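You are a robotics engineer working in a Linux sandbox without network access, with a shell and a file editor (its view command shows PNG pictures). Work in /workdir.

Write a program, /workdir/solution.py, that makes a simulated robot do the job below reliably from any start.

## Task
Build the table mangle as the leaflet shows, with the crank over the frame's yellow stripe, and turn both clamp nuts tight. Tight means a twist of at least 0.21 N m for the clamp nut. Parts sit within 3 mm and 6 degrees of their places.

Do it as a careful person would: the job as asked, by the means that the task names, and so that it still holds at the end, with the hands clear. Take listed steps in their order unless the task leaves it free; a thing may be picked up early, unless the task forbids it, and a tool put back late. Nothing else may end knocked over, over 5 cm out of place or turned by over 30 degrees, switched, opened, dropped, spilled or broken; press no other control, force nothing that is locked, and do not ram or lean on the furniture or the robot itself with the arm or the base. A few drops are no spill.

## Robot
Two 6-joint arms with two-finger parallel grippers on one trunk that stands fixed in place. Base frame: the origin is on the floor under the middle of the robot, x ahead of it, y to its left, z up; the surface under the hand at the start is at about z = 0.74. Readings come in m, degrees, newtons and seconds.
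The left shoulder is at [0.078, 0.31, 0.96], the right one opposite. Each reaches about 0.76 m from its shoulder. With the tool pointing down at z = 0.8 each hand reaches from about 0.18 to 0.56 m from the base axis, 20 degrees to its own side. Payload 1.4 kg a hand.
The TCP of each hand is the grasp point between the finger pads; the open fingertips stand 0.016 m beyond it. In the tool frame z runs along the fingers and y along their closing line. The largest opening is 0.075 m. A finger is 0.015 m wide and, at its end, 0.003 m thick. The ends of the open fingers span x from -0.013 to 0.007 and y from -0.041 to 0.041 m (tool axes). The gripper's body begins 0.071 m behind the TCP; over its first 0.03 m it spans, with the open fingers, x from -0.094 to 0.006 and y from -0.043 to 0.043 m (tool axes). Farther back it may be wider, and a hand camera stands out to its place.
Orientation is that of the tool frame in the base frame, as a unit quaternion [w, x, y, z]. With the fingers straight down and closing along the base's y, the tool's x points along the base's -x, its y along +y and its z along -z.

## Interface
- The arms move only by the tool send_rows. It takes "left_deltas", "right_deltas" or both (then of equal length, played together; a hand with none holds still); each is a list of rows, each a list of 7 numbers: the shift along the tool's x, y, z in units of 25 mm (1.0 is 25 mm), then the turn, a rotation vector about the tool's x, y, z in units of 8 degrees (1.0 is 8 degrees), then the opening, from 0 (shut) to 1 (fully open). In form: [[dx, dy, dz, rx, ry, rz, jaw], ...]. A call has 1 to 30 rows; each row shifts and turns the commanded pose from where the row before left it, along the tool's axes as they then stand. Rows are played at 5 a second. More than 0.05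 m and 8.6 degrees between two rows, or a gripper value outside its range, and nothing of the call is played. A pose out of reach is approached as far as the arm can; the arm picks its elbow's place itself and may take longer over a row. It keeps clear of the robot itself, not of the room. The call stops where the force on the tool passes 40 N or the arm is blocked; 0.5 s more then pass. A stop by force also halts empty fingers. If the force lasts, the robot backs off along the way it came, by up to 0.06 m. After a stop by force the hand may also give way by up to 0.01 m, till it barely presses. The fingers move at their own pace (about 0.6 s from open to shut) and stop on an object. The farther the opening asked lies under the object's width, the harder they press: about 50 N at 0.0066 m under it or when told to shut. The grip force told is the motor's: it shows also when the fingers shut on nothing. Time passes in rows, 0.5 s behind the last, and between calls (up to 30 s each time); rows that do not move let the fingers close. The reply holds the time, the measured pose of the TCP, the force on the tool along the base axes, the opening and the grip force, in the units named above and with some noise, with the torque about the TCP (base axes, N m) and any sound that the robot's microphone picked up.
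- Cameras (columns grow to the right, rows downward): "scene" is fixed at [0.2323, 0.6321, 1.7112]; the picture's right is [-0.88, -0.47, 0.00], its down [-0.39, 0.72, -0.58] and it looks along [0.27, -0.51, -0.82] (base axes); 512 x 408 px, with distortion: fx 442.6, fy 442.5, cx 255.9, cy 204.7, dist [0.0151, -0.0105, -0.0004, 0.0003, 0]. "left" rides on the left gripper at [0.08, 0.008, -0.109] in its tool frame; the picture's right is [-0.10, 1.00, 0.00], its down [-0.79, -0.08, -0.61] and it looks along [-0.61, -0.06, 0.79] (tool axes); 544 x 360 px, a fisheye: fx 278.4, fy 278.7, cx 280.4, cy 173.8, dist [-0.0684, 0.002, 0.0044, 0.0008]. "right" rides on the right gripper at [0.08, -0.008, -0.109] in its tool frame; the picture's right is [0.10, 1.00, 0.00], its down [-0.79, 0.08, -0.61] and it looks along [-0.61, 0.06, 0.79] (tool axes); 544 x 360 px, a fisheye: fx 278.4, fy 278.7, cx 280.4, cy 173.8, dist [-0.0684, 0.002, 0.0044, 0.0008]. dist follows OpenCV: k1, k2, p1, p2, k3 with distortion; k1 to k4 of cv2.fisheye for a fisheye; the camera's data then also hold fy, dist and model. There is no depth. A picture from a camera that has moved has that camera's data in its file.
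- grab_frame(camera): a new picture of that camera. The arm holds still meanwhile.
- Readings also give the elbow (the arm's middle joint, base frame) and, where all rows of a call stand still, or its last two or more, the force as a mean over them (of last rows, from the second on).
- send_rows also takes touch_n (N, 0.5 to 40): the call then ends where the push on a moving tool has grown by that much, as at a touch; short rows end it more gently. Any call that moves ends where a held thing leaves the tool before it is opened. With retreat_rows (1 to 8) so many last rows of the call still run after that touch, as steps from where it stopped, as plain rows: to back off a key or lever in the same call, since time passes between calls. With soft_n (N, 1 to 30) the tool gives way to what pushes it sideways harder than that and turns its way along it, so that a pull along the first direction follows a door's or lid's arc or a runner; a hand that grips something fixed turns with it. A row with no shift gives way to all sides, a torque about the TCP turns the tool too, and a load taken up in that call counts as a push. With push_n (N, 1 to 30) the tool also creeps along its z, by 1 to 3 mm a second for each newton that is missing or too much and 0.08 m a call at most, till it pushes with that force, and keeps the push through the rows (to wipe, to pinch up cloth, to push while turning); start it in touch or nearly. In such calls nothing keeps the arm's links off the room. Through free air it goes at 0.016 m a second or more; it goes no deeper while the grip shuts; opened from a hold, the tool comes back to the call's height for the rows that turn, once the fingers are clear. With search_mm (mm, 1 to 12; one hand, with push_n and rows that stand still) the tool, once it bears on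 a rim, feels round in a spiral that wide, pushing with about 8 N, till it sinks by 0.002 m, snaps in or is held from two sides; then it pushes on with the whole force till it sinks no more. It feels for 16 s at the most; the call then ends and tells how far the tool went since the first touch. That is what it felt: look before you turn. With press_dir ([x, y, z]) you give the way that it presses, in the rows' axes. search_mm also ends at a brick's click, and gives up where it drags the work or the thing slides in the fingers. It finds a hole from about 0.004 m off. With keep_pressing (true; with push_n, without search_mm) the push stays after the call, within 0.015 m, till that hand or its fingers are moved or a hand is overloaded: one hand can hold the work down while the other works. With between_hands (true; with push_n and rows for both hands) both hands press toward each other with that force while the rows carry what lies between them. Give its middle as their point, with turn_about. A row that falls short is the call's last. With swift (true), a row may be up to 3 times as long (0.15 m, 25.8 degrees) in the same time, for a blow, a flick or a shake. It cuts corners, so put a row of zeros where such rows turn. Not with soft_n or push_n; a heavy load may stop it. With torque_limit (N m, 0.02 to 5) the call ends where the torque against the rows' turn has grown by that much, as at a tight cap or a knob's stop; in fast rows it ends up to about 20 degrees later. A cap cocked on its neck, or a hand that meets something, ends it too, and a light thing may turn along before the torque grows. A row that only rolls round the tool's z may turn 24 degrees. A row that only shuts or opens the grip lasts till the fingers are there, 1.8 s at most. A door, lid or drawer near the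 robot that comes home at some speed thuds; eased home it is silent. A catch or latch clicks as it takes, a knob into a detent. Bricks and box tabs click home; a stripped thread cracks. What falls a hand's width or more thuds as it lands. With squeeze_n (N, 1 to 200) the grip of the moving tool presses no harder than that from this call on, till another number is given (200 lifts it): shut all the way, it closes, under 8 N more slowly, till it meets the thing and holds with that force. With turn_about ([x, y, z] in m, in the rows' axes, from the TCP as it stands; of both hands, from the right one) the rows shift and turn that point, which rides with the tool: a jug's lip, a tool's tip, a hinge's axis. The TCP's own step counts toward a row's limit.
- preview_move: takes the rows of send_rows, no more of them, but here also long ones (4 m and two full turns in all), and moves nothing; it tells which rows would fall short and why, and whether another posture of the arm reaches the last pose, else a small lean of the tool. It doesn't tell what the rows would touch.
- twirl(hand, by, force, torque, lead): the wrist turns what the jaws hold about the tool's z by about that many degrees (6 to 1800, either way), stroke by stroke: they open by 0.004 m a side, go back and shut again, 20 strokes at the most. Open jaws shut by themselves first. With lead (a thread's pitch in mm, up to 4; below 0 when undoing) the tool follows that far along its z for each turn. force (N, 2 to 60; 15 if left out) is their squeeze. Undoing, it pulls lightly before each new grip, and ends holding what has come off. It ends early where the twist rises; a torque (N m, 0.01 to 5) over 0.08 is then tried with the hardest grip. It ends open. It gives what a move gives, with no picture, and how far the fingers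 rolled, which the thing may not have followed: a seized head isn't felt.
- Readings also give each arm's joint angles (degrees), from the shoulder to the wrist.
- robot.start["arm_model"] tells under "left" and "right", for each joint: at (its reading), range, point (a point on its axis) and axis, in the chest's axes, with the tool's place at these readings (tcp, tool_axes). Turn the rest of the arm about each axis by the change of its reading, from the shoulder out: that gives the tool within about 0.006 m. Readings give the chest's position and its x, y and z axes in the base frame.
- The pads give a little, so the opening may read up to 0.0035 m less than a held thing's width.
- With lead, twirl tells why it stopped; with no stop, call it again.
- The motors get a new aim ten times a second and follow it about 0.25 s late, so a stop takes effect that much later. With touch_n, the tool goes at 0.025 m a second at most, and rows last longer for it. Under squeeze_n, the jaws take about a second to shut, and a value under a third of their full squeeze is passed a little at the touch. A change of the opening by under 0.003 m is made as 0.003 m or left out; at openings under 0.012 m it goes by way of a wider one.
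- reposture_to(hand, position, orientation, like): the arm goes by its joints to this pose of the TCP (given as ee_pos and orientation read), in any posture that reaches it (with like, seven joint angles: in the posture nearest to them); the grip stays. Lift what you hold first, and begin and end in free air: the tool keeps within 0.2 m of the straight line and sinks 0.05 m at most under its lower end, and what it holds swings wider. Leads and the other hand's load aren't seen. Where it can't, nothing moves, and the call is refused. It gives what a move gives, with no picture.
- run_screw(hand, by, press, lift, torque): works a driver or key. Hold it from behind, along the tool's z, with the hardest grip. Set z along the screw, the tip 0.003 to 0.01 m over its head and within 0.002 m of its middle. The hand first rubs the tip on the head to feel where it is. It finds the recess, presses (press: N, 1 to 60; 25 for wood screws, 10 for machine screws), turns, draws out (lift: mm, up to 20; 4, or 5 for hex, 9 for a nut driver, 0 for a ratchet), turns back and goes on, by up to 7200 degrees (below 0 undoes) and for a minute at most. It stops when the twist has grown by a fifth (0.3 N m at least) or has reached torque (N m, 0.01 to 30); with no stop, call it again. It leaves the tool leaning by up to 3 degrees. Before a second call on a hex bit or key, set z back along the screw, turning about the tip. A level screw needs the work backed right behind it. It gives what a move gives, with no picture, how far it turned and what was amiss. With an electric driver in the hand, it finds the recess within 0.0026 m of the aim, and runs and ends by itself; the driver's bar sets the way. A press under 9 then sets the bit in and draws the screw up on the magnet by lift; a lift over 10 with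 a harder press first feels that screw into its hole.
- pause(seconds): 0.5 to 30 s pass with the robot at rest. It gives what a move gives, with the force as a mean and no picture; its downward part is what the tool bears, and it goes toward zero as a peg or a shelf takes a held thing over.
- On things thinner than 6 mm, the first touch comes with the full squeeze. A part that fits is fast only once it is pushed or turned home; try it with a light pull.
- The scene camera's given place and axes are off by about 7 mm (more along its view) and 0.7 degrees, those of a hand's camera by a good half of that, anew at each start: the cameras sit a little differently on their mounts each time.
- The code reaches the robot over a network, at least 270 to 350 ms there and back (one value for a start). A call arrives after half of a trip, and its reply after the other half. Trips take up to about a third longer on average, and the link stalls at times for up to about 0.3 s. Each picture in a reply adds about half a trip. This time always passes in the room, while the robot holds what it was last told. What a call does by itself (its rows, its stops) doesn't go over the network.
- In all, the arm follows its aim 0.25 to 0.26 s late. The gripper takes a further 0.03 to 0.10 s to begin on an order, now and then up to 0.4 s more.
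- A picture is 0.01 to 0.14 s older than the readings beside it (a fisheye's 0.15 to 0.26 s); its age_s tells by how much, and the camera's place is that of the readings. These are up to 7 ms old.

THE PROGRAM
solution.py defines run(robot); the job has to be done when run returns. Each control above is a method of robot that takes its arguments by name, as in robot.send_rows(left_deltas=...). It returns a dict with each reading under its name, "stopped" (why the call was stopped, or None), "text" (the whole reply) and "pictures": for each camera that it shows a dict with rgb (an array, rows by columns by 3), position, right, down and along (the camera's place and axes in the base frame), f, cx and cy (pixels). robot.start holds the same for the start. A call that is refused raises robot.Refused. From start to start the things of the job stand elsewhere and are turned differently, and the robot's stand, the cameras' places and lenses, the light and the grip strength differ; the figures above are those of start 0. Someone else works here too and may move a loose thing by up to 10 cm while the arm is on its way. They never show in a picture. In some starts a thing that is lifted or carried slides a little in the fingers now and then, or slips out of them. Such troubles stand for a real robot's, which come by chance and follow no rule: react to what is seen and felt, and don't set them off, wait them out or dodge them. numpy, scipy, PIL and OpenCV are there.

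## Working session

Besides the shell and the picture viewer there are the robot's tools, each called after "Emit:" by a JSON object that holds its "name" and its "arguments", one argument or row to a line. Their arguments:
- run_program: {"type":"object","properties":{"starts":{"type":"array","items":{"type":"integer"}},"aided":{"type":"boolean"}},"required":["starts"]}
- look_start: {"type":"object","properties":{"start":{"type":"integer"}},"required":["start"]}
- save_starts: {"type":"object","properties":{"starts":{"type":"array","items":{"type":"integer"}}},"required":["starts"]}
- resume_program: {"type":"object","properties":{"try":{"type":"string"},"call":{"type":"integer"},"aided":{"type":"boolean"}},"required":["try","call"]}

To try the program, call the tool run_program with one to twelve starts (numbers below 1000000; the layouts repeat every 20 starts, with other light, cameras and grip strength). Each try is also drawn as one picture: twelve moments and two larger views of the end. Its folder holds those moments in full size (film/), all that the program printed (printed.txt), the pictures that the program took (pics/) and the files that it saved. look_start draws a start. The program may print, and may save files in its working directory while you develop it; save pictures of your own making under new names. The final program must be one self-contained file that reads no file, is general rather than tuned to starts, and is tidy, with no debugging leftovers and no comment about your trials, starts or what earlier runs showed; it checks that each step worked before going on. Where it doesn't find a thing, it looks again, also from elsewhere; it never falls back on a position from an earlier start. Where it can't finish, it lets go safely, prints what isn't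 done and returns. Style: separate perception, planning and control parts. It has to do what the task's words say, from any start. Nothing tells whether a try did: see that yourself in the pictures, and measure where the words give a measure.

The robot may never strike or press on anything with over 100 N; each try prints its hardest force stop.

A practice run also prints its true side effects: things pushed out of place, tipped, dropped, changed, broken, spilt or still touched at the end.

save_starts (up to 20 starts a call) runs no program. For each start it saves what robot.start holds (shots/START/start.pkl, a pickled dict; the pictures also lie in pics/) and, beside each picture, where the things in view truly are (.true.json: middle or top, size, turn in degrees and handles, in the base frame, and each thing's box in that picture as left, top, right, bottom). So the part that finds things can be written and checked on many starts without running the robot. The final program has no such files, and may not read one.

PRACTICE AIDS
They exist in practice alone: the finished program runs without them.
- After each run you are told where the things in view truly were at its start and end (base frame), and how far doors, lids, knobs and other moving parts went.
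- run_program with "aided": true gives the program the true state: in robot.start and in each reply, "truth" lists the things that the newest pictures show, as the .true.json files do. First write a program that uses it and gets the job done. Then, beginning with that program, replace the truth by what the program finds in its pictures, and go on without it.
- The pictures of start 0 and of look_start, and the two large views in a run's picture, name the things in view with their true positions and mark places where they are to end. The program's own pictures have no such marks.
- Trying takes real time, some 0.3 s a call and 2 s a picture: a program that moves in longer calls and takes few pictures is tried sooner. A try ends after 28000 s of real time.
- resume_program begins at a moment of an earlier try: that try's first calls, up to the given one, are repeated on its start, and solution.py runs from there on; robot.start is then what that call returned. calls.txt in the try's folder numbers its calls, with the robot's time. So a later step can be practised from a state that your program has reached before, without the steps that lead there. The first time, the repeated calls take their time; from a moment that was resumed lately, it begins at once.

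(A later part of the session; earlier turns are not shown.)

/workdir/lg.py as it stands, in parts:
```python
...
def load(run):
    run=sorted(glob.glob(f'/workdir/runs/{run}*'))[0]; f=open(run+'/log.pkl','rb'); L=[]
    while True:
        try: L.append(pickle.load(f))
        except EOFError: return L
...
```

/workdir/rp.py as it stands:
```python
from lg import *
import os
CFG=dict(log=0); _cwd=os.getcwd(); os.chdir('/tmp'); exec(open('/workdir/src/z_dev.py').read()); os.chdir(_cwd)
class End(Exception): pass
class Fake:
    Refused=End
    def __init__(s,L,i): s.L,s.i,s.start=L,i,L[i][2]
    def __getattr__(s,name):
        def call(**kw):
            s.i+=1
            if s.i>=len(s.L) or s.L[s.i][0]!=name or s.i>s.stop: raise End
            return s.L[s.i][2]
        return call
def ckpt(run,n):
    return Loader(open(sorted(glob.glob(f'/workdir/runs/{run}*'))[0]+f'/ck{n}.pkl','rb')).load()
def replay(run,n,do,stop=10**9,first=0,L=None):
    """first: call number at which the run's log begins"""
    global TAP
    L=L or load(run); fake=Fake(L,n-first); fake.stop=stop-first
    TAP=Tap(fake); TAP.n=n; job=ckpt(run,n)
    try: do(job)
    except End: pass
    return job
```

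```bash
cd /workdir; cat src/j_job.py
```

```text
# ======================================================================================
# The job
# ======================================================================================

# Where the left camera looks from, and its tool's yaw and tilt; the right one mirrors them.
SURVEY_VIEWS = [((0.22, 0.30, 1.12), -35, -5), ((0.27, 0.12, 1.11), -10, 0), ((0.33, 0.24, 1.11), -85, -10),
                ((0.44, 0.38, 1.07), -70, 10), ((0.26, 0.30, 1.10), 45, -5), ((0.20, 0.38, 1.12), 0, -10)]
AT_REST = np.array([28, 0, 86, 78, 0, 0.0])
PATIENCE = 7
HAUL_FORCE, RUB_FORCE = 13, 3
RUB_RADII = np.array([1.5, 4.5, 6, 7.5, 9, 10.5, 12]) * MM
TIGHT = 0.30


def seated(kind, T, seat):
    """The pose at the seat that is nearest to T among those that are as good as the seat itself."""
    if kind.spin is None:
        ways = [seat @ turn for _, turn in variants(kind)]
        return min(ways, key=lambda way: gap(way, T)[1])
    have, want = T[:3, kind.spin], seat[:3, kind.spin]
    if kind.reversible and have @ want < 0:
        want = -want
    swing = np.cross(have, want)
    return pose(rot(unit(swing) * math.atan2(np.linalg.norm(swing), have @ want)) @ T[:3, :3], seat[:3, 3])


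def ends_of(kind):
    return np.array([[kind.ends, 0, 0], [-kind.ends, 0, 0]])


class Job:
    def __init__(self, robot):
        belief = Belief()
        self.arms = [Arm(belief, side, robot.start) for side in SIDES]
        self.drive, self.sight = Drive(robot, self.arms), Sight(robot, belief, self.arms)
        self.frame_placed = False

    # ---- what is where ----------------------------------------------------------------

    @property
    def frame(self):
        return self.sight.frame

    def parts(self, *kinds):
        return [thing for thing in self.sight.things if thing.kind in kinds]

    def room(self, *without):
        bodies = [thing.body for thing in self.sight.things if thing not in without and not thing.lost]
        return Room(self.sight.ground, bodies if self.frame else [(UNSEEN, np.eye(4))])

    def seat_room(self, kind, F):
        """The frame at F with the parts that go in before this kind."""
        before = STEPS[:STEPS.index(kind)]
        return Room(self.sight.ground, [(FRAME.shape, F)] + [(k.shape, F @ seat) for k in before for seat in k.seats])

    def share_out_seats(self, F):
        for kind in STEPS:
            parts = sorted(self.parts(kind), key=lambda part: part.pose()[1, 3])
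            for part, seat in zip(parts, sorted(kind.seats, key=lambda seat: (F @ seat)[1, 3] - 0.5 * (F @ seat)[0, 3])):
                part.seat = seat

    # ---- moving about -----------------------------------------------------------------

    def other(self, arm):
        return self.arms[1 - self.arms.index(arm)]

    def room_for(self, arm, *without):
        other = self.other(arm)
        return self.room(arm.held, *without).plus(arm_bodies(other, other.joints.q, other.opening) +
                                                  [(UPPER_ARM_SHAPE, links(other.side, other.joints.q)[1])])

    def path_to(self, arm, H):
        load = arm.held and (arm.held.kind.shape, arm.held.T)
        goal = arm.joints_for(H)
        return joint_room(goal) > 0.5 and plan_path(arm, self.room_for(arm), goal, max(arm.opening, arm.jaw), load)

    def travel(self, arm, H, settle=False):
        """Goes to a pose round whatever is in the way."""
        path = self.path_to(arm, H) or self.withdraw(self.other(arm)) and self.path_to(arm, H)
        if not path:
            raise Setback(f"no way for the {arm.side} arm")
        self.drive.follow(arm, path, settle)

    def withdraw(self, arm):
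        """Takes an idle arm out of the way. Returns whether it has moved."""
        rest = arm.tool_at(AT_REST * [SIDES[arm.side], 1, 1, 1, 1, 1])
        path = gap(arm.hand.pose(), rest)[0] > 0.08 and not arm.held and self.path_to(arm, rest)
        if path:
            self.drive.follow(arm, path)
        return bool(path)

    def rise(self, arm, height):
        self.drive.move(arm, arm.line(shift(z=height) @ arm.hand.pose(), 0.012))

    def turn_to(self, arm, thing, skip=0):
        """Takes a camera to where it has a good view of a thing. Returns whether it got there."""
        for H in vantages(arm, *thing.body, self.room_for(arm, thing))[skip:skip + 4]:
            path = self.path_to(arm, H)
            if path:
                self.drive.follow(arm, path)
                return True
        return False

    def survey(self):
        """Looks over the whole table with both hands."""
        pictures = []
        for arm in self.arms:
            self.withdraw(self.other(arm))
            arm.jaw, mirror = 0.05, SIDES[arm.side]
            for (x, y, z), yaw, tilt in SURVEY_VIEWS:
                R = tool_axes(mirror * yaw, tilt)
                path = self.path_to(arm, pose(R, (x, mirror * y, z) - R @ arm.mount[:3, 3]))
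                if path:
                    self.drive.follow(arm, path)
                    pictures.append(self.sight.look(arm, fingers=True))
        self.withdraw(self.arms[-1])
        self.sight.take_stock(pictures)

    # ---- taking and leaving parts -----------------------------------------------------

    def look_around(self, arm, thing, wider):
        """Looks for a thing from other places than the present one. Returns whether it is there."""
        return any(self.turn_to(arm, thing, skip) and self.sight.spot(self.sight.look(arm), thing, wider)
                   for skip in (0, 5))

    def take(self, part, transfer):
        kind, before, arm, planned = part.kind, part.pose(), transfer.rig, transfer.take
        hold = inv(upright(kind, before)) @ planned
        part.tried.append((arm, transfer.hold))
        self.withdraw(self.other(arm))
        arm.jaw, arm.hold = kind.width + PLAY_TO_TAKE, transfer.hold
        self.travel(arm, shift(z=HOVER) @ planned, settle=True)
        if not self.sight.spot(self.sight.look(arm), part, lying(kind, before, 6, 6)):
            part.lost = not self.look_around(arm, part, lying(kind, before, 8, 8))
            if part.lost:
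                raise Setback(f"a {kind.name} isn't where it was")
            self.travel(arm, shift(z=HOVER) @ planned, settle=True)
        H = upright(kind, part.pose()) @ hold
        if np.any(np.greater(gap(H, planned), (0.008, 10))):
            raise Setback(f"a {kind.name} has moved")
        self.drive.move(arm, arm.line(H, 0.006, shift(z=HOVER) @ H), settle=True)
        self.drive.align(arm, H, np.zeros((1, 3)), 1.3 * MM, tries=2)
        if gap(arm.hand.pose(), H)[0] > 4 * MM:
            raise Setback(f"the fingers didn't get round a {kind.name}")
        self.drive.set_jaws({arm: 0.0}, squeeze_n=kind.squeeze)
        if abs(arm.opening - kind.width + MM) > 4 * MM:
            raise Setback(f"the fingers didn't close on a {kind.name}")
        part.hand_over(arm.hand, np.zeros((6, 6)))
        part.T[1, 3] = 0
        part.loosen(self.grip_doubt(part, 0.6, 1.5))
        arm.held = part
        self.rise(arm, HOVER)
        self.check_held(arm)

    @staticmethod
    def grip_doubt(part, millimetres, degrees):
        return in_own_axes(part.kind, part.T[:3, :3].T, spread(millimetres, degrees))

    def check_held(self, arm, watcher=None):
        """Sees how the part sits in the fingers."""
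        part = arm.held
        part.loosen(self.grip_doubt(part, 0.25, 0.3))
        if not arm.holds():
            raise Setback(f"a {part.kind.name} slipped out")
        for eye in (arm, watcher) if watcher else (arm,):
            self.sight.spot(self.sight.look(eye), part, self.grip_doubt(part, 4, 7))

    def let_go(self, arm, parent, rise):
        part = arm.held
        self.drive.relax(arm)
        arm.held = None
        self.drive.set_jaws({arm: part.kind.width + PLAY_TO_LEAVE})
        T = part.pose()
        part.put(parent, inv(parent.pose()) @ T if parent else T,
                 in_own_axes(part.kind, np.eye(3), spread(1.5, np.array([2, 1, 1]) if part.kind.ends > 0.05 else 2.5)))
        self.rise(arm, rise)

    def set_down(self, arm, transfer):
        """Leaves the part on the table."""
        part, spot = arm.held, transfer.site.T
        self.travel(arm, shift(z=HOVER) @ transfer.leave)
        self.check_held(arm)
        T = seated(part.kind, transfer.leave @ part.T, spot)
        T[2, 3] += TABLE - apply(T, part.kind.shape.corners)[:, 2].min()
        self.lower(arm, T @ inv(part.T))
        self.let_go(arm, None, HOVER)
        T = seated(part.kind, part.pose(), pose(rz(heading(part.pose())), (*part.pose()[:2, 3], spot[2, 3])))
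        part.put(None, T, lying(part.kind, T, 2, 3))
        part.lost = not self.sight.spot(self.sight.look(arm), part, lying(part.kind, T, 6, 8))

    def put_aside(self, arm):
        """Leaves what the hand holds on the nearest free spot."""
        part = arm.held
        transfer = way_down(arm, part.kind, arm.hold, self.room(part), part.pose()[:3, 3])
        if not transfer:
            raise Setback(f"no place for a {part.kind.name}")
        self.withdraw(self.other(arm))
        self.set_down(arm, transfer)

    def lower(self, arm, H):
        """Goes straight down to H, and a little further so that the part bears lightly."""
        height = arm.hand.pose()[2, 3] - H[2, 3]
        qs = arm.line(shift(z=-3 * MM) @ H, 0.004, shift(z=height) @ H)
        bearing = np.clip(np.arange(len(qs))[::-1] / 3, 0, 1)
        orders = [arm.order_for(q, bearing=share) for q, share in zip(qs, bearing)]
        self.drive.bear(arm, dithered(orders) + fading(orders[-1], 8, 2.0))

    def rest_on(self, arm, top):
        """Sets the part down lightly on what it meets at about the tool's pose `top`."""
        touch, press = arm.order_for(arm.aim(shift(z=-1.5 * MM) @ top)), arm.order_for(arm.aim(top), -RUB_FORCE * UP)
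        self.drive.bear(arm, [*np.linspace(arm.order, touch, 4)[1:], *dithered(np.linspace(touch, press, 5)[1:]),
                              *fading(press, 3, 2.0)])

    def rub(self, arm, top, radii, settle=False):
        """Rubs the part round on what it rests on. Friction keeps it well inside the ordered radii."""
        middle, push, spiral = (top @ arm.held.T)[:3, 3], -RUB_FORCE * UP, []
        for radius, angle in zip(np.linspace(*radii, 12), np.arange(12) * 30 + radii[0] / MM * 240):
            sway = pose(rz(radius / 0.0065 * math.sin(math.radians(1.6 * angle))), radius * rz(angle)[0] + middle)
            spiral.append(arm.order_for(arm.aim(sway @ shift(*-middle) @ top), push))
        self.drive.bear(arm, dithered(spiral) + (fading(arm.order_for(arm.aim(top), push), 6, 2.0) if settle else []))

    def slide_down(self, arm, H):
        """Lowers a part that has entered its seat to H, in stages. Returns False where it catches."""
        height = arm.hand.pose()[2, 3] - H[2, 3]
        for stage in np.linspace(height, 3 * MM, int((height + 0.02) / 0.03) + 1)[1:]:
            qs = arm.line(shift(z=stage) @ H, 0.003, shift(z=arm.hand.pose()[2, 3] - H[2, 3]) @ H)
            self.drive.bear(arm, dithered([arm.order_for(q) for q in qs]) + fading(arm.order_for(qs[-1]), 6, 2.0))
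            if arm.hand.pose()[2, 3] - H[2, 3] > stage + 6 * MM:
                return False
        self.rest_on(arm, H)
        self.rub(arm, H, (4 * MM, 3 * MM), settle=True)
        return True

    def offset_from_seat(self, part):
        """How far each end of the part is from its place: sideways and upward."""
        T = inv(self.frame.pose()) @ part.pose()
        miss = apply(T, ends_of(part.kind)) - apply(seated(part.kind, T, part.seat), ends_of(part.kind))
        return np.linalg.norm(miss[:, :2], axis=1).max(), miss[:, 2].max()

    def bring_over(self, arm, transfer, watcher):
        """Lines the part up just above where it goes in. Returns the tool's pose with it seated."""
        part, kind = arm.held, arm.held.kind
        for tolerance in (1.2 * MM, 2.5 * MM, 2.5 * MM):
            self.check_held(arm, watcher)
            H = seated(kind, transfer.leave @ part.T, self.frame.pose() @ part.seat) @ inv(part.T)
            over = shift(z=kind.entry - part.seat[2, 3] + 3.5 * MM) @ H
            if not self.drive.align(arm, over, apply(part.T, ends_of(kind)), tolerance, tries=2):
                break
        return H

    def feel_in(self, arm, H):
        """Rubs the part on the rim of its seat and follows it down. Returns whether it went in."""
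        part = arm.held
        ends, rim = apply(part.T, ends_of(part.kind)), shift(z=part.kind.entry - part.seat[2, 3]) @ H
        self.rest_on(arm, rim)
        for radii in (*zip(RUB_RADII, RUB_RADII[1:]), (RUB_RADII[-1], 3 * MM), None):
            miss = apply(arm.hand.pose(), ends) - apply(rim, ends)
            if np.linalg.norm(miss[:, :2], axis=1).max() > 9 * MM:
                break
            if miss[:, 2].max() < -2.5 * MM and miss[:, 2].mean() < -3.5 * MM:
                return self.slide_down(arm, shift(*miss.mean(0) * [0.6, 0.6, 0]) @ H)
            if radii:
                self.rub(arm, rim, radii)
        return False

    def lean_on(self, arm, H, force):
        """Pushes sideways from H, bearing down a little. Returns where the held part comes to rest."""
        order = arm.order_for(arm.aim(H), force - RUB_FORCE * UP)
        self.drive.bear(arm, dithered(np.linspace(arm.order, order, 7)[1:]) + fading(order, 6, 2.0))
        return arm.held.pose()[:3, 3]

    def lay_in(self, arm, transfer):
        """Sets the pan's near edge into the recess, centres it there by feel and lets it tip in."""
        pan, F = arm.held, self.frame.pose()
        along, inward = F[:3, 0], F[:3, 1] * np.sign(F[0, 1])
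        self.travel(arm, shift(z=transfer.site.rise) @ transfer.leave, settle=True)
        self.check_held(arm)
        H = shift(*7 * MM * inward) @ seated(PAN, transfer.leave @ pan.T, transfer.site.T) @ inv(pan.T)
        self.drive.align(arm, shift(z=9 * MM) @ H, apply(pan.T, ends_of(PAN)), 2.5 * MM, tries=2)
        self.rest_on(arm, H)
        stops = [self.lean_on(arm, shift(*way * 6 * MM * along) @ H, way * 5 * along) @ along for way in (1, -1, 1)]
        middle = np.mean(stops[1:]) - (H @ pan.T)[:3, 3] @ along
        if not 2 * MM < stops[2] - stops[1] < 13 * MM:
            raise Setback("the drip pan doesn't go in")
        H = shift(*middle * along) @ H
        self.drive.move(arm, arm.line(shift(z=2.5 * MM) @ H, 0.003), settle=True)
        self.lean_on(arm, shift(*-7 * MM * inward) @ H, -3 * inward)
        self.drive.relax(arm)
        arm.held = None
        self.drive.set_jaws({arm: FULL_OPENING})
        pan.put(self.frame, pan.seat, lying(PAN, pan.seat, 1.5, 1))
        self.rise(arm, 0.04)
        self.sight.spot(self.sight.look(arm), pan)

    def insert(self, arm, transfer):
        """Lowers the part into its seat. If a long one catches, the other hand comes to watch."""
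        part, kind = arm.held, arm.held.kind
        above, watcher = shift(z=transfer.site.rise) @ transfer.leave, None
        self.travel(arm, above, settle=True)
        for attempt in range(4):
            if attempt and not kind.small and self.turn_to(self.other(arm), part, skip=attempt - 1):
                watcher = self.other(arm)
            if self.feel_in(arm, self.bring_over(arm, transfer, watcher)):
                self.check_held(arm, watcher)
                sideways, height = self.offset_from_seat(part)
                if sideways < 3.5 * MM and height < 3 * MM:
                    self.let_go(arm, self.frame, transfer.site.rise + 0.015)
                    self.sight.spot(self.sight.look(arm), part)
                    return
            self.frame.loosen(lying(FRAME, self.frame.T, 0.5, 0.2))
            self.drive.move(arm, dithered(arm.line(above, 0.004)), settle=True)
        raise Setback(f"a {kind.name} doesn't go in")

    # ---- the nuts ---------------------------------------------------------------------

    def round_nut(self, arm, nut, tilt, yaws, push=0.0):
        """Orders that take the tool through these yaws on a nut, which keeps to its stud."""
        centre = apply(self.frame.pose(), [*nut.seat[:2, 3], max(nut.T[2, 3], NUT_HOME) + 4.5 * MM])
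        return [arm.order_for(arm.aim(hold_at(centre, tilt, yaw)), -push * UP) for yaw in yaws]

    def grip_nut(self, arm, nut, tilt, yaws, squeeze):
        """Swings the open fingers through the yaws and shuts them on the nut."""
        orders = self.round_nut(arm, nut, tilt, yaws)
        self.drive.bear(arm, orders + fading(orders[-1], 4, 2.0))
        self.drive.set_jaws({arm: 0.0}, squeeze_n=squeeze)
        if abs(arm.opening - NUT.width) > 3 * MM:
            raise Setback("the fingers didn't close on a clamp nut")

    def leave_nut(self, arm):
        self.drive.relax(arm)
        self.drive.set_jaws({arm: NUT.width + PLAY_TO_TAKE})

    def wrench(self, arm, nut, tilt, yaws, idle):
        """Turns the gripped nut on by small steps. Returns the last yaw and whether it is tight."""
        yaw, twists = yaws[0], [0.0, 0.0]
        while yaw > yaws[-1] and min(twists[-2:]) < TIGHT:
            step = 15 if max(twists[-2:]) < 0.08 else np.clip((TIGHT - twists[-1]) / 0.03, 2, 8)
            yaw = max(yaw - step, yaws[-1])
            self.drive.bear(arm, self.round_nut(arm, nut, tilt, [yaw] * 2, push=1))
            twists.append(self.drive.twist(arm) - idle)
        return yaw, min(twists[-2:]) >= TIGHT

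    def tighten(self, nut):
        """Runs a nut down its stud with a light grip, and pulls it tight with a hard one."""
        centre = apply(self.frame.pose(), [*nut.seat[:2, 3], NUT_HOME + 4.5 * MM])
        arm, tilt, yaws = max(((arm, tilt, stroke(arm, centre, tilt, self.room(nut)))
                               for tilt in (20, 30, 12) for arm in self.arms), key=lambda way: min(len(way[2]), 22))
        if len(yaws) < 8:
            raise Setback("no room to turn a clamp nut")
        self.withdraw(self.other(arm))
        arm.jaw = NUT.width + PLAY_TO_TAKE
        self.travel(arm, hold_at(centre + 0.03 * UP, tilt, yaws[0]), settle=True)
        self.see_nut(arm, nut)
        self.drive.move(arm, arm.line(hold_at(centre + (nut.T[2, 3] - NUT_HOME) * UP, tilt, yaws[0]), 0.006))
        yaw, idle, tight = yaws[0], [0.04], False
        for count in range(1, 12 * 48 // len(yaws)):
            running = nut.T[2, 3] > NUT_HOME + 1.3 * MM and idle[-1] < 0.15
            self.grip_nut(arm, nut, tilt, [back for back in yaws[::-1] if back >= yaw], 18 if running else 200)
            if running:
                self.drive.bear(arm, self.round_nut(arm, nut, tilt, yaws[:1] + yaws + yaws[-1:], push=2.5))
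                yaw, idle = yaws[-1], idle + [self.drive.twist(arm)]
            else:
                yaw, tight = self.wrench(arm, nut, tilt, yaws, np.clip(np.median(idle), 0.02, 0.1))
                idle.append(0.04)
            self.leave_nut(arm)
            nut.T = shift(z=-NUT_PITCH * (yaws[0] - yaw) / 360) @ nut.T
            if tight:
                break
            if count % 5 == 0:
                self.see_nut(arm, nut)
        self.rise(arm, 0.03)
        self.see_nut(arm, nut)
        if not tight or nut.T[2, 3] > NUT_HOME + 3 * MM:
            raise Setback("a clamp nut doesn't run down and get tight")
        nut.tight = True

    def see_nut(self, arm, nut):
        nut.loosen(in_own_axes(NUT, np.eye(3), spread(np.array([0.3, 0.3, 1.0]), 0.3)))
        self.sight.spot(self.sight.look(arm), nut)

    # ---- the frame --------------------------------------------------------------------

    def pull(self, pull):
        """Slides the frame by its wings."""
        arms = list(pull.grips)
        for arm in self.arms:
            self.withdraw(arm)
        for arm, G in pull.grips.items():
            arm.jaw = WING_PLAY
            self.travel(arm, shift(z=HOVER) @ self.frame.pose() @ G, settle=True)
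            self.sight.look(arm)
            self.drive.move(arm, arm.line(self.frame.pose() @ G, 0.008), settle=True)
        self.drive.set_jaws({arm: 0.0 for arm in arms}, squeeze_n=200)
        if all(abs(arm.opening - 0.0135) < 4 * MM for arm in arms):
            self.haul(pull)
        self.drive.set_jaws({arm: WING_PLAY for arm in arms})
        for arm in arms:
            self.rise(arm, HOVER)
        for arm in arms:
            self.sight.look(arm)

    def haul(self, pull):
        """Pulls back and upward, so that the force passes near the soft joints of the wrists."""
        grips = {arm: inv(self.frame.pose()) @ arm.hand.pose() for arm in pull.grips}
        poses = [T for a, b in zip(pull.poses, pull.poses[1:]) for T in (blend(a, b, 0.5), b)]
        orders = {}
        for arm, G in grips.items():
            ahead = unit(np.gradient([(F @ G)[:3, 3] for F in poses], axis=0))
            qs = [arm.order_for(arm.aim(F @ G), HAUL_FORCE * (way + 0.7 * UP)) for F, way in zip(poses, ahead)]
            orders[arm] = list(np.linspace(arm.order, qs[0], 8)[1:]) + qs + [qs[-1]] * 3
        self.drive.play(orders)
        self.drive.relax(*grips)
        guesses = [arm.hand.pose() @ inv(G) for arm, G in grips.items()]
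        T = blend(guesses[0], guesses[-1], 0.5)
        T = pose(rz(heading(T)), (*T[:2, 3], self.frame.T[2, 3]))
        self.frame.put(None, T, lying(FRAME, T, 6, 3))

    def carry(self, part, transfer):
        self.take(part, transfer)
        self.set_down(transfer.rig, transfer)
        part.tried.pop()

    def clear_the_way(self, pulls, parts):
        """Puts small parts where the frame won't pass and from where they can go straight in.

        Returns a part that is in the way and can't be moved, if there is one."""
        F = pulls[-1].poses[-1] if pulls else self.frame.pose()
        swept = [(FRAME.shape, T) for pull in pulls for T in pull.poses] + [(CRANK_ROOM, F)]
        spare = Ground.distances(~Ground.footprint(swept))
        self.share_out_seats(F)
        for part in sorted(parts, key=lambda part: part.pose()[0, 3]):
            kind, built = part.kind, self.seat_room(part.kind, F)
            later = self.room(part).plus(built.obstacles + [(CRANK_ROOM, F)])
            seat = seat_site(kind, F, part.seat, built)
            straight = direct(self.arms, Site(kind, part.pose(), later), seat)
            in_the_way = Ground.lookup(spare, part.pose()[:2, 3]) < kind.shape.radius + 0.01
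            if in_the_way or not straight or straight.cost > 8:
                source = Site(kind, part.pose(), self.room(part), tried=part.tried)
                route = plan_route(self.arms, source, [seat], later, swept)
                if in_the_way and not route:
                    return part
                for transfer in route[:-1] if route else ():
                    self.carry(part, transfer)
        return None

    def place_frame(self):
        movable = self.parts(BLOCK, SPRING, NUT)
        for _ in range(8):
            pulls = plan_pulls(self.arms, self.frame.pose(), self.room(self.frame, *movable))
            stuck = self.clear_the_way(pulls, movable)
            if stuck:
                movable.remove(stuck)
            elif pulls:
                self.pull(pulls[0])
            else:
                return

    # ---- the steps --------------------------------------------------------------------

    def fit_part(self, part):
        kind = part.kind
        for _ in range(4):
            F = self.frame.pose()
            seat = seat_site(kind, F, part.seat, self.seat_room(kind, F), part.tried)
            route = plan_route(self.arms, Site(kind, part.pose(), self.room(part), tried=part.tried), [seat])
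            if not route:
                break
            if len(route) == 1:
                self.take(part, route[0])
                return (self.lay_in if kind is PAN else self.insert)(route[0].rig, route[0])
            self.carry(part, route[0])
        raise Setback(f"no way to bring a {kind.name}")

    def empty_hands(self):
        for arm in self.arms:
            if arm.held and not arm.holds():
                arm.held.put(None, arm.held.pose(), spread(50, 30))
                arm.held.lost, arm.held = True, None
            if arm.held:
                self.put_aside(arm)
            elif arm.jaw == 0:
                self.drive.relax(arm)
                self.drive.set_jaws({arm: arm.opening + PLAY_TO_TAKE})

    def next_step(self):
        """Does what comes next on the leaflet. Returns False once nothing is left."""
        self.empty_hands()
        if self.sight.missing():
            self.survey()
            if self.sight.missing():
                raise Setback("not found: " + ", ".join(kind.name for kind in self.sight.missing()))
        if not self.frame_placed:
            self.place_frame()
            self.frame_placed = True
        loose = [part for kind in STEPS for part in self.parts(kind) if part.parent is not self.frame]
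        slack = [nut for nut in self.parts(NUT) if not nut.tight]
        if loose:
            self.fit_part(loose[0])
        elif slack:
            self.tighten(slack[0])
        return bool(loose or slack)

    def build(self):
        """Returns what went wrong if the job has to be given up, else None."""
        in_a_row = 0
        while True:
            try:
                if not self.next_step():
                    return None
                in_a_row = 0
            except Setback as setback:
                in_a_row += 1
                if in_a_row == PATIENCE:
                    return setback
```

```bash
cd /workdir; cat src/z_dev.py; cat o1.py; cat sv.py; ls sv
```

```text
# ====== DEV HOOKS ======
import pickle, time, traceback, os, sys
np.set_printoptions(precision=1, suppress=True, linewidth=200)
KINDS = {k.name: k for k in (*STEPS, FRAME, ROLLER_REST, RACK)}; KINDS['mangle frame'] = FRAME; KINDS['mangle top bar'] = BAR
G = globals()

def from_truth(t):
    k = KINDS.get(t['name']); c = np.array(t['centre'], float); R = rz(t['yaw'])
    if k is None: return None, None
    if k in (RACK, ROLLER_REST): return k, pose(R @ rz(90), [*c[:2], .74])
    if k is CRANK_ROLLER: R = R @ rx(-t['tilt']); return k, pose(R, c - R @ [.0325, 0, -.0196])
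    if k is PRESSURE_ROLLER: return k, pose(R, c)
    if k is BLOCK: R = R @ rz(90)
    return k, pose(R, c - [0, 0, (k.shape.high[2]) / 2])

def fake_ground(F):
    X, Y = np.mgrid[:Ground.CELLS[0], :Ground.CELLS[1]] * Ground.CELL + Ground.CORNER[:, None, None]; x, y = F[:2, 3]
    tall = (X > x + .17) & (abs(Y - y) < .23)
    return Ground((X > x - .27) & (abs(Y - y) < .62) & (X < x + .3) & ~tall, tall)

class Tap:
    def __init__(s, robot):
        s.robot, s.start, s.Refused, s.n = robot, robot.start, robot.Refused, 0
        s.out = open('log.pkl', 'wb') if CFG.get('log', 1) else None
        s.truth = robot.start.get('truth'); s.time = robot.start.get('time', 0); s.dump(('start', {}, robot.start))
    def dump(s, x):
        if s.out: pickle.dump(x, s.out); s.out.flush()
    def __getattr__(s, name):
        def call(**kw):
            rep = getattr(s.robot, name)(**kw); s.n += 1
            s.dump((name, kw, rep if name == 'grab_frame' else {k: v for k, v in rep.items() if k != 'pictures'}))
            s.time = rep.get('time', s.time)
            if rep.get('truth'): s.truth = rep['truth']
            if rep.get('stopped'): say('STOPPED' if 'torque_limit' not in kw else 'stopped', rep['stopped'])
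            if name != 'grab_frame':
                extra = [l for l in rep['text'].split('\n') if not l.startswith(('left_', 'right_', 'time', 'chest', 'truth')) and 'joints allow' not in l and l.strip()]
                if extra: say('TEXT', ' | '.join(extra)[:300])
            return rep
        return call

TAP = None
DEVLOG = open('dev.txt', 'w')
def say(*a):
    print(f'[{TAP.n} {TAP.time:.0f}s]', *a, flush=True, file=DEVLOG)
    if a[0] in ('SETBACK', 'STOPPED', 'end, cpu', 'NOTE'): print(f'[{TAP.n} {TAP.time:.0f}s]', *[str(x)[:90] for x in a], flush=True)

class Saver(pickle.Pickler):
    def persistent_id(s, o):
        if isinstance(o, Tap): return 'TAP'
        if isinstance(o, Kind): return 'K' + o.name
        if isinstance(o, type) and G.get(o.__name__) is o and o.__module__ == Job.__module__: return 'C' + o.__name__
class Loader(pickle.Unpickler):
    def persistent_load(s, k): return TAP if k == 'TAP' else KINDS[k[1:]] if k[0] == 'K' else G[k[1:]]

def checkpoint(job, why):
    job.drive.reply = {k: v for k, v in job.drive.reply.items() if k != 'pictures'}
    if CFG.get('log', 1):
        with open(f'ck{TAP.n}.pkl', 'wb') as f: Saver(f).dump(job)
    say('=====', why)

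def hook(cls, name):
    def deco(fn):
        orig = getattr(cls, name)
        setattr(cls, name, lambda *a, **k: fn(orig, *a, **k))
    return deco

def nm(x): return x.kind.name if isinstance(x, Thing) else x.side if isinstance(x, Rig) else x.name if isinstance(x, Kind) else f'{x.rig.side} {holds(x.site.kind).__len__() and x.site.kind.styles[x.hold // (1 if x.site.kind.reversible else 2)]} cost {x.cost:.1f}' if isinstance(x, Transfer) else ''
def mm(x): return np.asarray(x) * ([1e3] * 3 + [57.3] * 3)[:len(x)]

def overlay(pic, shape, T, others, path):
    p = pic.project(apply(T, shape.corners)); lo = np.clip(p.min(0) - 25, 0, pic.size - 40).astype(int); hi = np.clip(p.max(0) + 25, lo + 40, pic.size).astype(int)
    s = float(np.clip(640 / (hi - lo).max(), 1, 5))
    im = (255 * (pic.rgb[lo[1]:hi[1], lo[0]:hi[0]] / 255) ** .8).astype('u1'); im = cv2.resize(im, None, fx=s, fy=s, interpolation=cv2.INTER_CUBIC)
    o = Outline(pic, shape, T, others, every=3)
    for q, c in zip(o.pixels - lo, o.crease): cv2.circle(im, tuple(np.round(((q + .5) * s - .5) * 16).astype(int).tolist()), 13, (0, 255, 255) if c else (255, 0, 255), -1, cv2.LINE_AA, 4)
    cv2.imwrite(path, im[..., ::-1], [cv2.IMWRITE_JPEG_QUALITY, 92])

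LASTFIT = []
@hook(Fit, '__init__')
def _(orig, self, *a, **k):
    orig(self, *a, **k); LASTFIT.append(self)

QUIET = [False]
@hook(Sight, 'spot')
def _(orig, self, picture, thing, *a, **k):
    LASTFIT.clear(); ok = orig(self, picture, thing, *a, **k)
    if QUIET[0] or (thing is self.frame and (LASTFIT[0].count < 50 or ok and len(LASTFIT) == 1 and LASTFIT[0].surprise < 3 and not CFG.get('verbose'))): return ok
    txt = ' / '.join(f'sc {f.score:.2f} n {f.count:.0f} su {f.surprise:.1f}' + (f' mo {mm(f.motion)}' if f.surprise > 3 or f is not LASTFIT[0] and f.score > LASTFIT[0].score + .05 else '') for f in LASTFIT)
    err = ''
    if TAP.truth and thing.kind is not CRANK_ROLLER:
        c = apply(thing.pose(), thing.kind.shape.middle); d = [c - t['centre'] for t in TAP.truth if KINDS.get(t['name']) is thing.kind]
        e = [apply(self.frame.pose(), [0, 0, .096]) - t['centre'] for t in TAP.truth if KINDS.get(t['name']) is FRAME]
        if thing is self.frame: d = e
        if d: err = f'err {mm(min(d, key=np.linalg.norm))}' + (f' fr {mm(e[0])}' if e else '')
    say('  spot', picture.rig.side[0], thing.kind.name, ok, txt, err)
    if CFG.get('log', 1): overlay(picture, thing.kind.shape, thing.seen_from(picture.rig.camera)[0], self.others(picture, thing), f'o{TAP.n:03d}_{thing.kind.name.split()[-1]}.jpg')
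    return ok

def traced(name, ck=False):
    @hook(Job, name)
    def _(orig, self, *a, **k):
        what = ' '.join([name, *filter(None, map(nm, a))])
        checkpoint(self, what) if ck else say(what)
        return orig(self, *a, **k)
for name in ('place_frame', 'fit_part', 'pull', 'carry', 'tighten'):
    if hasattr(Job, name): traced(name, True)
for name in ('survey', 'put_aside', 'take', 'set_down', 'insert', 'lay_in', 'look_around', 'let_go', 'haul', 'turn_to'): traced(name)

@hook(Job, 'offset_from_seat')
def _(orig, self, part):
    r = orig(self, part); T = inv(self.frame.pose()) @ part.pose()
    say('  offset', mm(r), 'ends', *mm(apply(T, ends_of(part.kind)) - apply(seated(part.kind, T, part.seat), ends_of(part.kind)))[:2] if 0 else (apply(T, ends_of(part.kind)) - apply(seated(part.kind, T, part.seat), ends_of(part.kind))) * 1e3)
    return r

RUBS=[]
@hook(Job, 'rub')
def _(orig, self, arm, top, radii, settle=False):
    orig(self, arm, top, radii, settle); p = apply(arm.held.T, ends_of(arm.held.kind))
    m = (apply(arm.hand.pose(), p) - apply(top, p)) * 1e3
    say('  home' if settle else '  rub', *(m[:1] if arm.held.kind.small else m))

@hook(Job, 'rest_on')
def _(orig, self, arm, top):
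    orig(self, arm, top); p = apply(arm.held.T, ends_of(arm.held.kind)); m = (apply(arm.hand.pose(), p) - apply(top, p)) * 1e3
    say('  rest', *(m[:1] if arm.held.kind.small else m))

def true_in_frame(kind):
    f = [t for t in TAP.truth or [] if KINDS.get(t['name']) is FRAME]
    return f and [(mm(apply(inv(from_truth(f[0])[1]), t['centre'])), round(wrap(t['yaw'] - f[0]['yaw'], 180)), t['tilt']) for t in TAP.truth if KINDS.get(t['name']) is kind and np.linalg.norm(np.subtract(t['centre'], f[0]['centre'])) < .17]

@hook(Job, 'lean_on')
def _(orig, self, arm, H, force):
    r = orig(self, arm, H, force); say('  lean', mm(apply(inv(self.frame.pose()), apply(arm.held.pose(), [0, 0, .01]))), true_in_frame(PAN)); return r

@hook(Job, 'fit_part')
def _(orig, self, part):
    orig(self, part); say('DONE', part.kind.name, *(true_in_frame(part.kind) or []))

@hook(Job, 'slide_down')
def _(orig, self, arm, H):
    r = orig(self, arm, H); p = apply(arm.held.T, ends_of(arm.held.kind))
    if not r: say('  slide_down', r, *(apply(arm.hand.pose(), p) - apply(H, p)) * 1e3)
    return r

@hook(Drive, 'twist')
def _(orig, self, arm):
    r = orig(self, arm); say('  twist', r, 'yaw %.1f' % heading(arm.hand.pose() @ pose(DOWN)), 'gap %.1f' % (arm.opening * 1e3)); return r

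@hook(Job, 'see_nut')
def _(orig, self, arm, nut):
    orig(self, arm, nut); say('  nut', nut.T[:3, 3] * 1e3, [(t['centre'][2], t['yaw']) for t in TAP.truth or [] if t['name'] == 'clamp nut'])

@hook(Drive, 'set_jaws')
def _(orig, self, openings, **k):
    orig(self, openings, **k)
    if abs(next(iter(openings.values())) - NUT.width - PLAY_TO_TAKE) > 1e-6: say('  jaws', *[f'{a.side} {a.opening * 1e3:.1f} F {self.reply[a.side + "_grip_force"]}' for a in openings])

@hook(Drive, 'align')
def _(orig, self, arm, H, points, *a, **k):
    n = TAP.n; r = orig(self, arm, H, points, *a, **k)
    if TAP.n > n: say('  align', TAP.n - n, 'calls, miss', *(apply(arm.hand.pose(), points) - apply(H, points)) * 1e3)
    return r

@hook(Setback, '__init__')
def _(orig, self, *a): orig(self, *a); say('SETBACK', *a)

def truth_stock(self, pictures):
    seen = {}
    for t in TRUTHS:
        seen[t['name'], tuple(np.round(t['centre'], 2))] = t
    L = []
    for t in seen.values():
        k, T = from_truth(t)
        if k and not any(k is k2 and gap(T, T2)[0] < .015 for k2, T2 in L): L.append((k, T))
    TRUTHS.clear(); QUIET[0] = True
    if self.things:
        for th in self.things:
            if th.lost:
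                c = [T for k, T in L if k is th.kind and all(gap(T, o.pose())[0] > .012 for o in self.parts_of(k) if not o.lost)]
                if c: T = min(c, key=lambda T: gap(T, th.pose())[0]); say('NOTE', 'refound', th.kind.name, mm(T[:3, 3] - th.pose()[:3, 3]), [(t['tilt'], t['centre'][2]) for t in seen.values() if KINDS.get(t['name']) is th.kind]); th.put(None, T, lying(th.kind, T, 3, 3)); th.lost = False
        QUIET[0] = False; return
    for k, T in L:
        th = self.add(k, T, lying(k, T, 1 if k is FRAME else 3, .5 if k is FRAME else 3))
        if k is FRAME: self.frame = th; self.ground = fake_ground(T)
    now = {r: forward(r.side, r.joints.q) for r in self.rigs}
    QUIET[0] = True
    for p in pictures:
        self.place(p)
        for th in self.things:
            if th is not self.frame: self.spot(p, th)
    QUIET[0] = False
    for r in self.rigs: r.follow(now[r]); say('offsets', r.joints.offsets)
    for th, (k, T) in zip(self.things, L): say('  ', k.name, th.pose()[:3, 3] * 1e3, mm(unscrew(inv(T) @ th.pose())))

Sight.parts_of = lambda s, k: [t for t in s.things if t.kind is k]
TRUTHS = []
@hook(Sight, 'look')
def _(orig, self, *a, **k):
    p = orig(self, *a, **k)
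    if k.get('fingers'): TRUTHS.extend(TAP.truth or [])
    return p

def run(robot):
    global TAP
    TAP = Tap(robot); TRUTHS.extend(TAP.truth or [])
    if CFG.get('truth'): Sight.take_stock = truth_stock
    try:
        if CFG.get('ck'):
            job = Loader(open(CFG['ck'], 'rb')).load(); TAP.n = int(CFG['ck'].split('ck')[-1][:-4]); job.drive.reply = robot.start
        else:
            job = Job(TAP)
        exec(CFG['do'], G, dict(job=job, robot=TAP))
        say('NOTE', 'fitted', sum(t.parent is job.frame for t in job.sight.things), 'tight', sum(t.tight for t in job.sight.things))
    except Exception:
        print("\n".join(f"{f.name}:{f.lineno} {f.line[:90]}" for f in traceback.extract_tb(sys.exc_info()[2])[2:] if f.name not in ("_", "<lambda>"))[-700:], repr(sys.exc_info()[1])[:300])
    say('end, cpu', round(time.process_time()))
exec(open('rp.py').read())
import sys
QUIET[0]=True
def survey(name,stock=None):
    global TAP
    L=pickle.load(open(f'sv/{name}.pkl','rb')); fake=Fake(L,0); fake.stop=1e9; TAP=Tap(fake); job=Job(TAP); pics=[]; TRUTHS.clear(); TRUTHS.extend(L[0][2]['truth'])
    for i in range(1,len(L)):
        n,kw,r=L[i]
        if n=='send_rows':
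            for a in job.arms: a.read(r)
        elif kw['camera']!='scene': fake.i=i-1; pics.append(job.sight.look(job.arms[kw['camera']=='right'],fingers=True))
    return job,pics,L
if __name__=='__main__':
  ims=[]
  for name in sys.argv[1:]:
    job,pics,L=survey(name); truth_stock(job.sight,pics)
    X,Y=np.mgrid[.15:.85:.002,-.75:.75:.002]; P=np.stack([X,Y,X*0+.75],-1); lay=[]
    for p in pics:
        job.sight.place(p); Xc=apply(inv(p.T),P.reshape(-1,3)); px=p.project(Xc); d=np.linalg.norm(Xc,axis=1)
        ok=p.inside(px)&(d<.75)
        gp=np.mgrid[0:360:4,0:544:4][::-1].reshape(2,-1).T; near=cast(p.own+[(FRAME.shape,inv(p.T)@job.frame.pose())],p.rays(gp))[0].reshape(90,136)
        hid=cv2.dilate((near>0).astype('u1'),np.ones((3,3))); ok&=hid[np.clip(px[:,1]/4,0,89).astype(int),np.clip(px[:,0]/4,0,135).astype(int)]==0
        c=p.sample(p.rgb,px.reshape(*X.shape,2)); ok=ok.reshape(X.shape); m=np.median(c[ok&(X>.3)&(X<.65)&(abs(Y)<.5)],0); c=c/m*[200,160,110]; c[~ok]=np.nan; lay.append(c)
    im=np.nan_to_num(np.nanmedian(lay,0)); ims.append(np.clip(im,0,255).astype('u1')[::-1,::-1])
  montage(ims,2,'v/a.png',1.2,labels=sys.argv[1:])
"""extract the first survey of runs into small files"""
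from lg import *
import os,sys
os.makedirs('sv',exist_ok=True)
for d in sorted(glob.glob(f'runs/{sys.argv[1]}_*')):
    f=open(d+'/log.pkl','rb'); L=[]
    import re
    n=int(re.search(r'\[(\d+) \d+s\] (offsets|=====|end, cpu)',open(d+'/dev.txt').read()).group(1))
    for i in range(n+1): L.append(pickle.load(f))
    pickle.dump(L,open('sv/'+d[5:]+'.pkl','wb')); print(d,n,end='; ')
026_start0.pkl
026_start1.pkl
026_start2.pkl
026_start5.pkl
026_start6.pkl
026_start7.pkl
032_start0.pkl
032_start1.pkl
032_start10.pkl
032_start2.pkl
032_start3.pkl
032_start4.pkl
032_start6.pkl
032_start7.pkl
032_start8.pkl
032_start9.pkl
```

```bash
cd /workdir; cat rp.py; grep -n "def " lg.py lib.py | head -30; python - <<'E'
import pickle
L=pickle.load(open('sv/032_start0.pkl','rb'))
for t in L[0][2]['truth']: print({k:v for k,v in t.items() if k in('name','centre','yaw','tilt')})
print([(n,kw.get('camera')) for n,kw,r in L if n!='send_rows'])
E
```

```text
from lg import *
import os
CFG=dict(log=0); _cwd=os.getcwd(); os.chdir('/tmp'); exec(open('/workdir/src/z_dev.py').read()); os.chdir(_cwd)
class End(Exception): pass
class Fake:
    Refused=End
    def __init__(s,L,i): s.L,s.i,s.start=L,i,L[i][2]
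    def __getattr__(s,name):
        def call(**kw):
            s.i+=1
            if s.i>=len(s.L) or s.L[s.i][0]!=name or s.i>s.stop: raise End
            return s.L[s.i][2]
        return call
def ckpt(run,n):
    return Loader(open(sorted(glob.glob(f'/workdir/runs/{run}*'))[0]+f'/ck{n}.pkl','rb')).load()
def replay(run,n,do,stop=10**9,first=0,L=None):
    """first: call number at which the run's log begins"""
    global TAP
    L=L or load(run); fake=Fake(L,n-first); fake.stop=stop-first
    TAP=Tap(fake); TAP.n=n; job=ckpt(run,n)
    try: do(job)
    except End: pass
    return job
lg.py:2:def load(run):
lg.py:7:def brief(L,a,b,sides=('left','right')):
lg.py:13:def mont(run,names,cols=3,out='v/a.png'):
lg.py:17:def raw(L,idx,cols=2,s=1.3,out='v/a.png',gamma=.8):
lg.py:19:def orders(L,side,a,b,T0):
lib.py:5:def draw(pic,items,s=3,box=None,gamma=.8,others=(),r=12):
lib.py:14:def around(pic,shape,T,m=10):
lib.py:16:def tcp(rd,side):
lib.py:20:def sample_index(shape):
lib.py:30:def refine(fn,views,free,iters=4,par=None,reach=3,slack=0.8,crease=None,pw=.3):
{'name': 'mangle frame', 'centre': [0.555, 0.059, 0.836], 'yaw': -93.0, 'tilt': 0}
{'name': 'crank roller', 'centre': [0.548, 0.279, 0.759], 'yaw': 8.0, 'tilt': 70}
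{'name': 'pressure roller', 'centre': [0.503, 0.362, 0.766], 'yaw': 8.0, 'tilt': 0}
{'name': 'drip pan', 'centre': [0.616, 0.486, 0.75], 'yaw': 22.0, 'tilt': 0}
{'name': 'mangle top bar', 'centre': [0.573, -0.191, 0.766], 'yaw': 5.0, 'tilt': 5}
{'name': 'bearing block', 'centre': [0.343, 0.248, 0.753], 'yaw': 43.0, 'tilt': 0}
{'name': 'feed board', 'centre': [0.515, -0.384, 0.758], 'yaw': 12.0, 'tilt': 0}
{'name': 'rubber spring', 'centre': [0.488, -0.118, 0.748], 'yaw': -55.0, 'tilt': 0}
{'name': 'bearing block', 'centre': [0.359, 0.038, 0.753], 'yaw': -136.0, 'tilt': 0}
{'name': 'feed board', 'centre': [0.499, -0.311, 0.758], 'yaw': 12.0, 'tilt': 0}
{'name': 'rubber spring', 'centre': [0.426, 0.033, 0.748], 'yaw': 116.0, 'tilt': 0}
{'name': 'clamp nut', 'centre': [0.371, -0.098, 0.747], 'yaw': -85.0, 'tilt': 0}
{'name': 'clamp nut', 'centre': [0.327, -0.163, 0.747], 'yaw': -124.0, 'tilt': 0}
{'name': 'ribbed board', 'centre': [0.497, -0.301, 0.747], 'yaw': -78.0, 'tilt': 0}
{'name': 'roller rest', 'centre': [0.508, 0.327, 0.754], 'yaw': -82.0, 'tilt': 0}
[('start', None), ('grab_frame', 'left'), ('grab_frame', 'left'), ('grab_frame', 'left'), ('grab_frame', 'left'), ('grab_frame', 'left'), ('grab_frame', 'left'), ('grab_frame', 'right'), ('grab_frame', 'right'), ('grab_frame', 'right'), ('grab_frame', 'right'), ('grab_frame', 'right'), ('grab_frame', 'right')]
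```

```bash
cd /workdir; python o1.py 032_start0 032_start2 032_start3 032_start8 2>&1 | tail -3
```

```text
/workdir/o1.py:24: RuntimeWarning: All-NaN slice encountered
  im=np.nan_to_num(np.nanmedian(lay,0)); ims.append(np.clip(im,0,255).astype('u1')[::-1,::-1])
```

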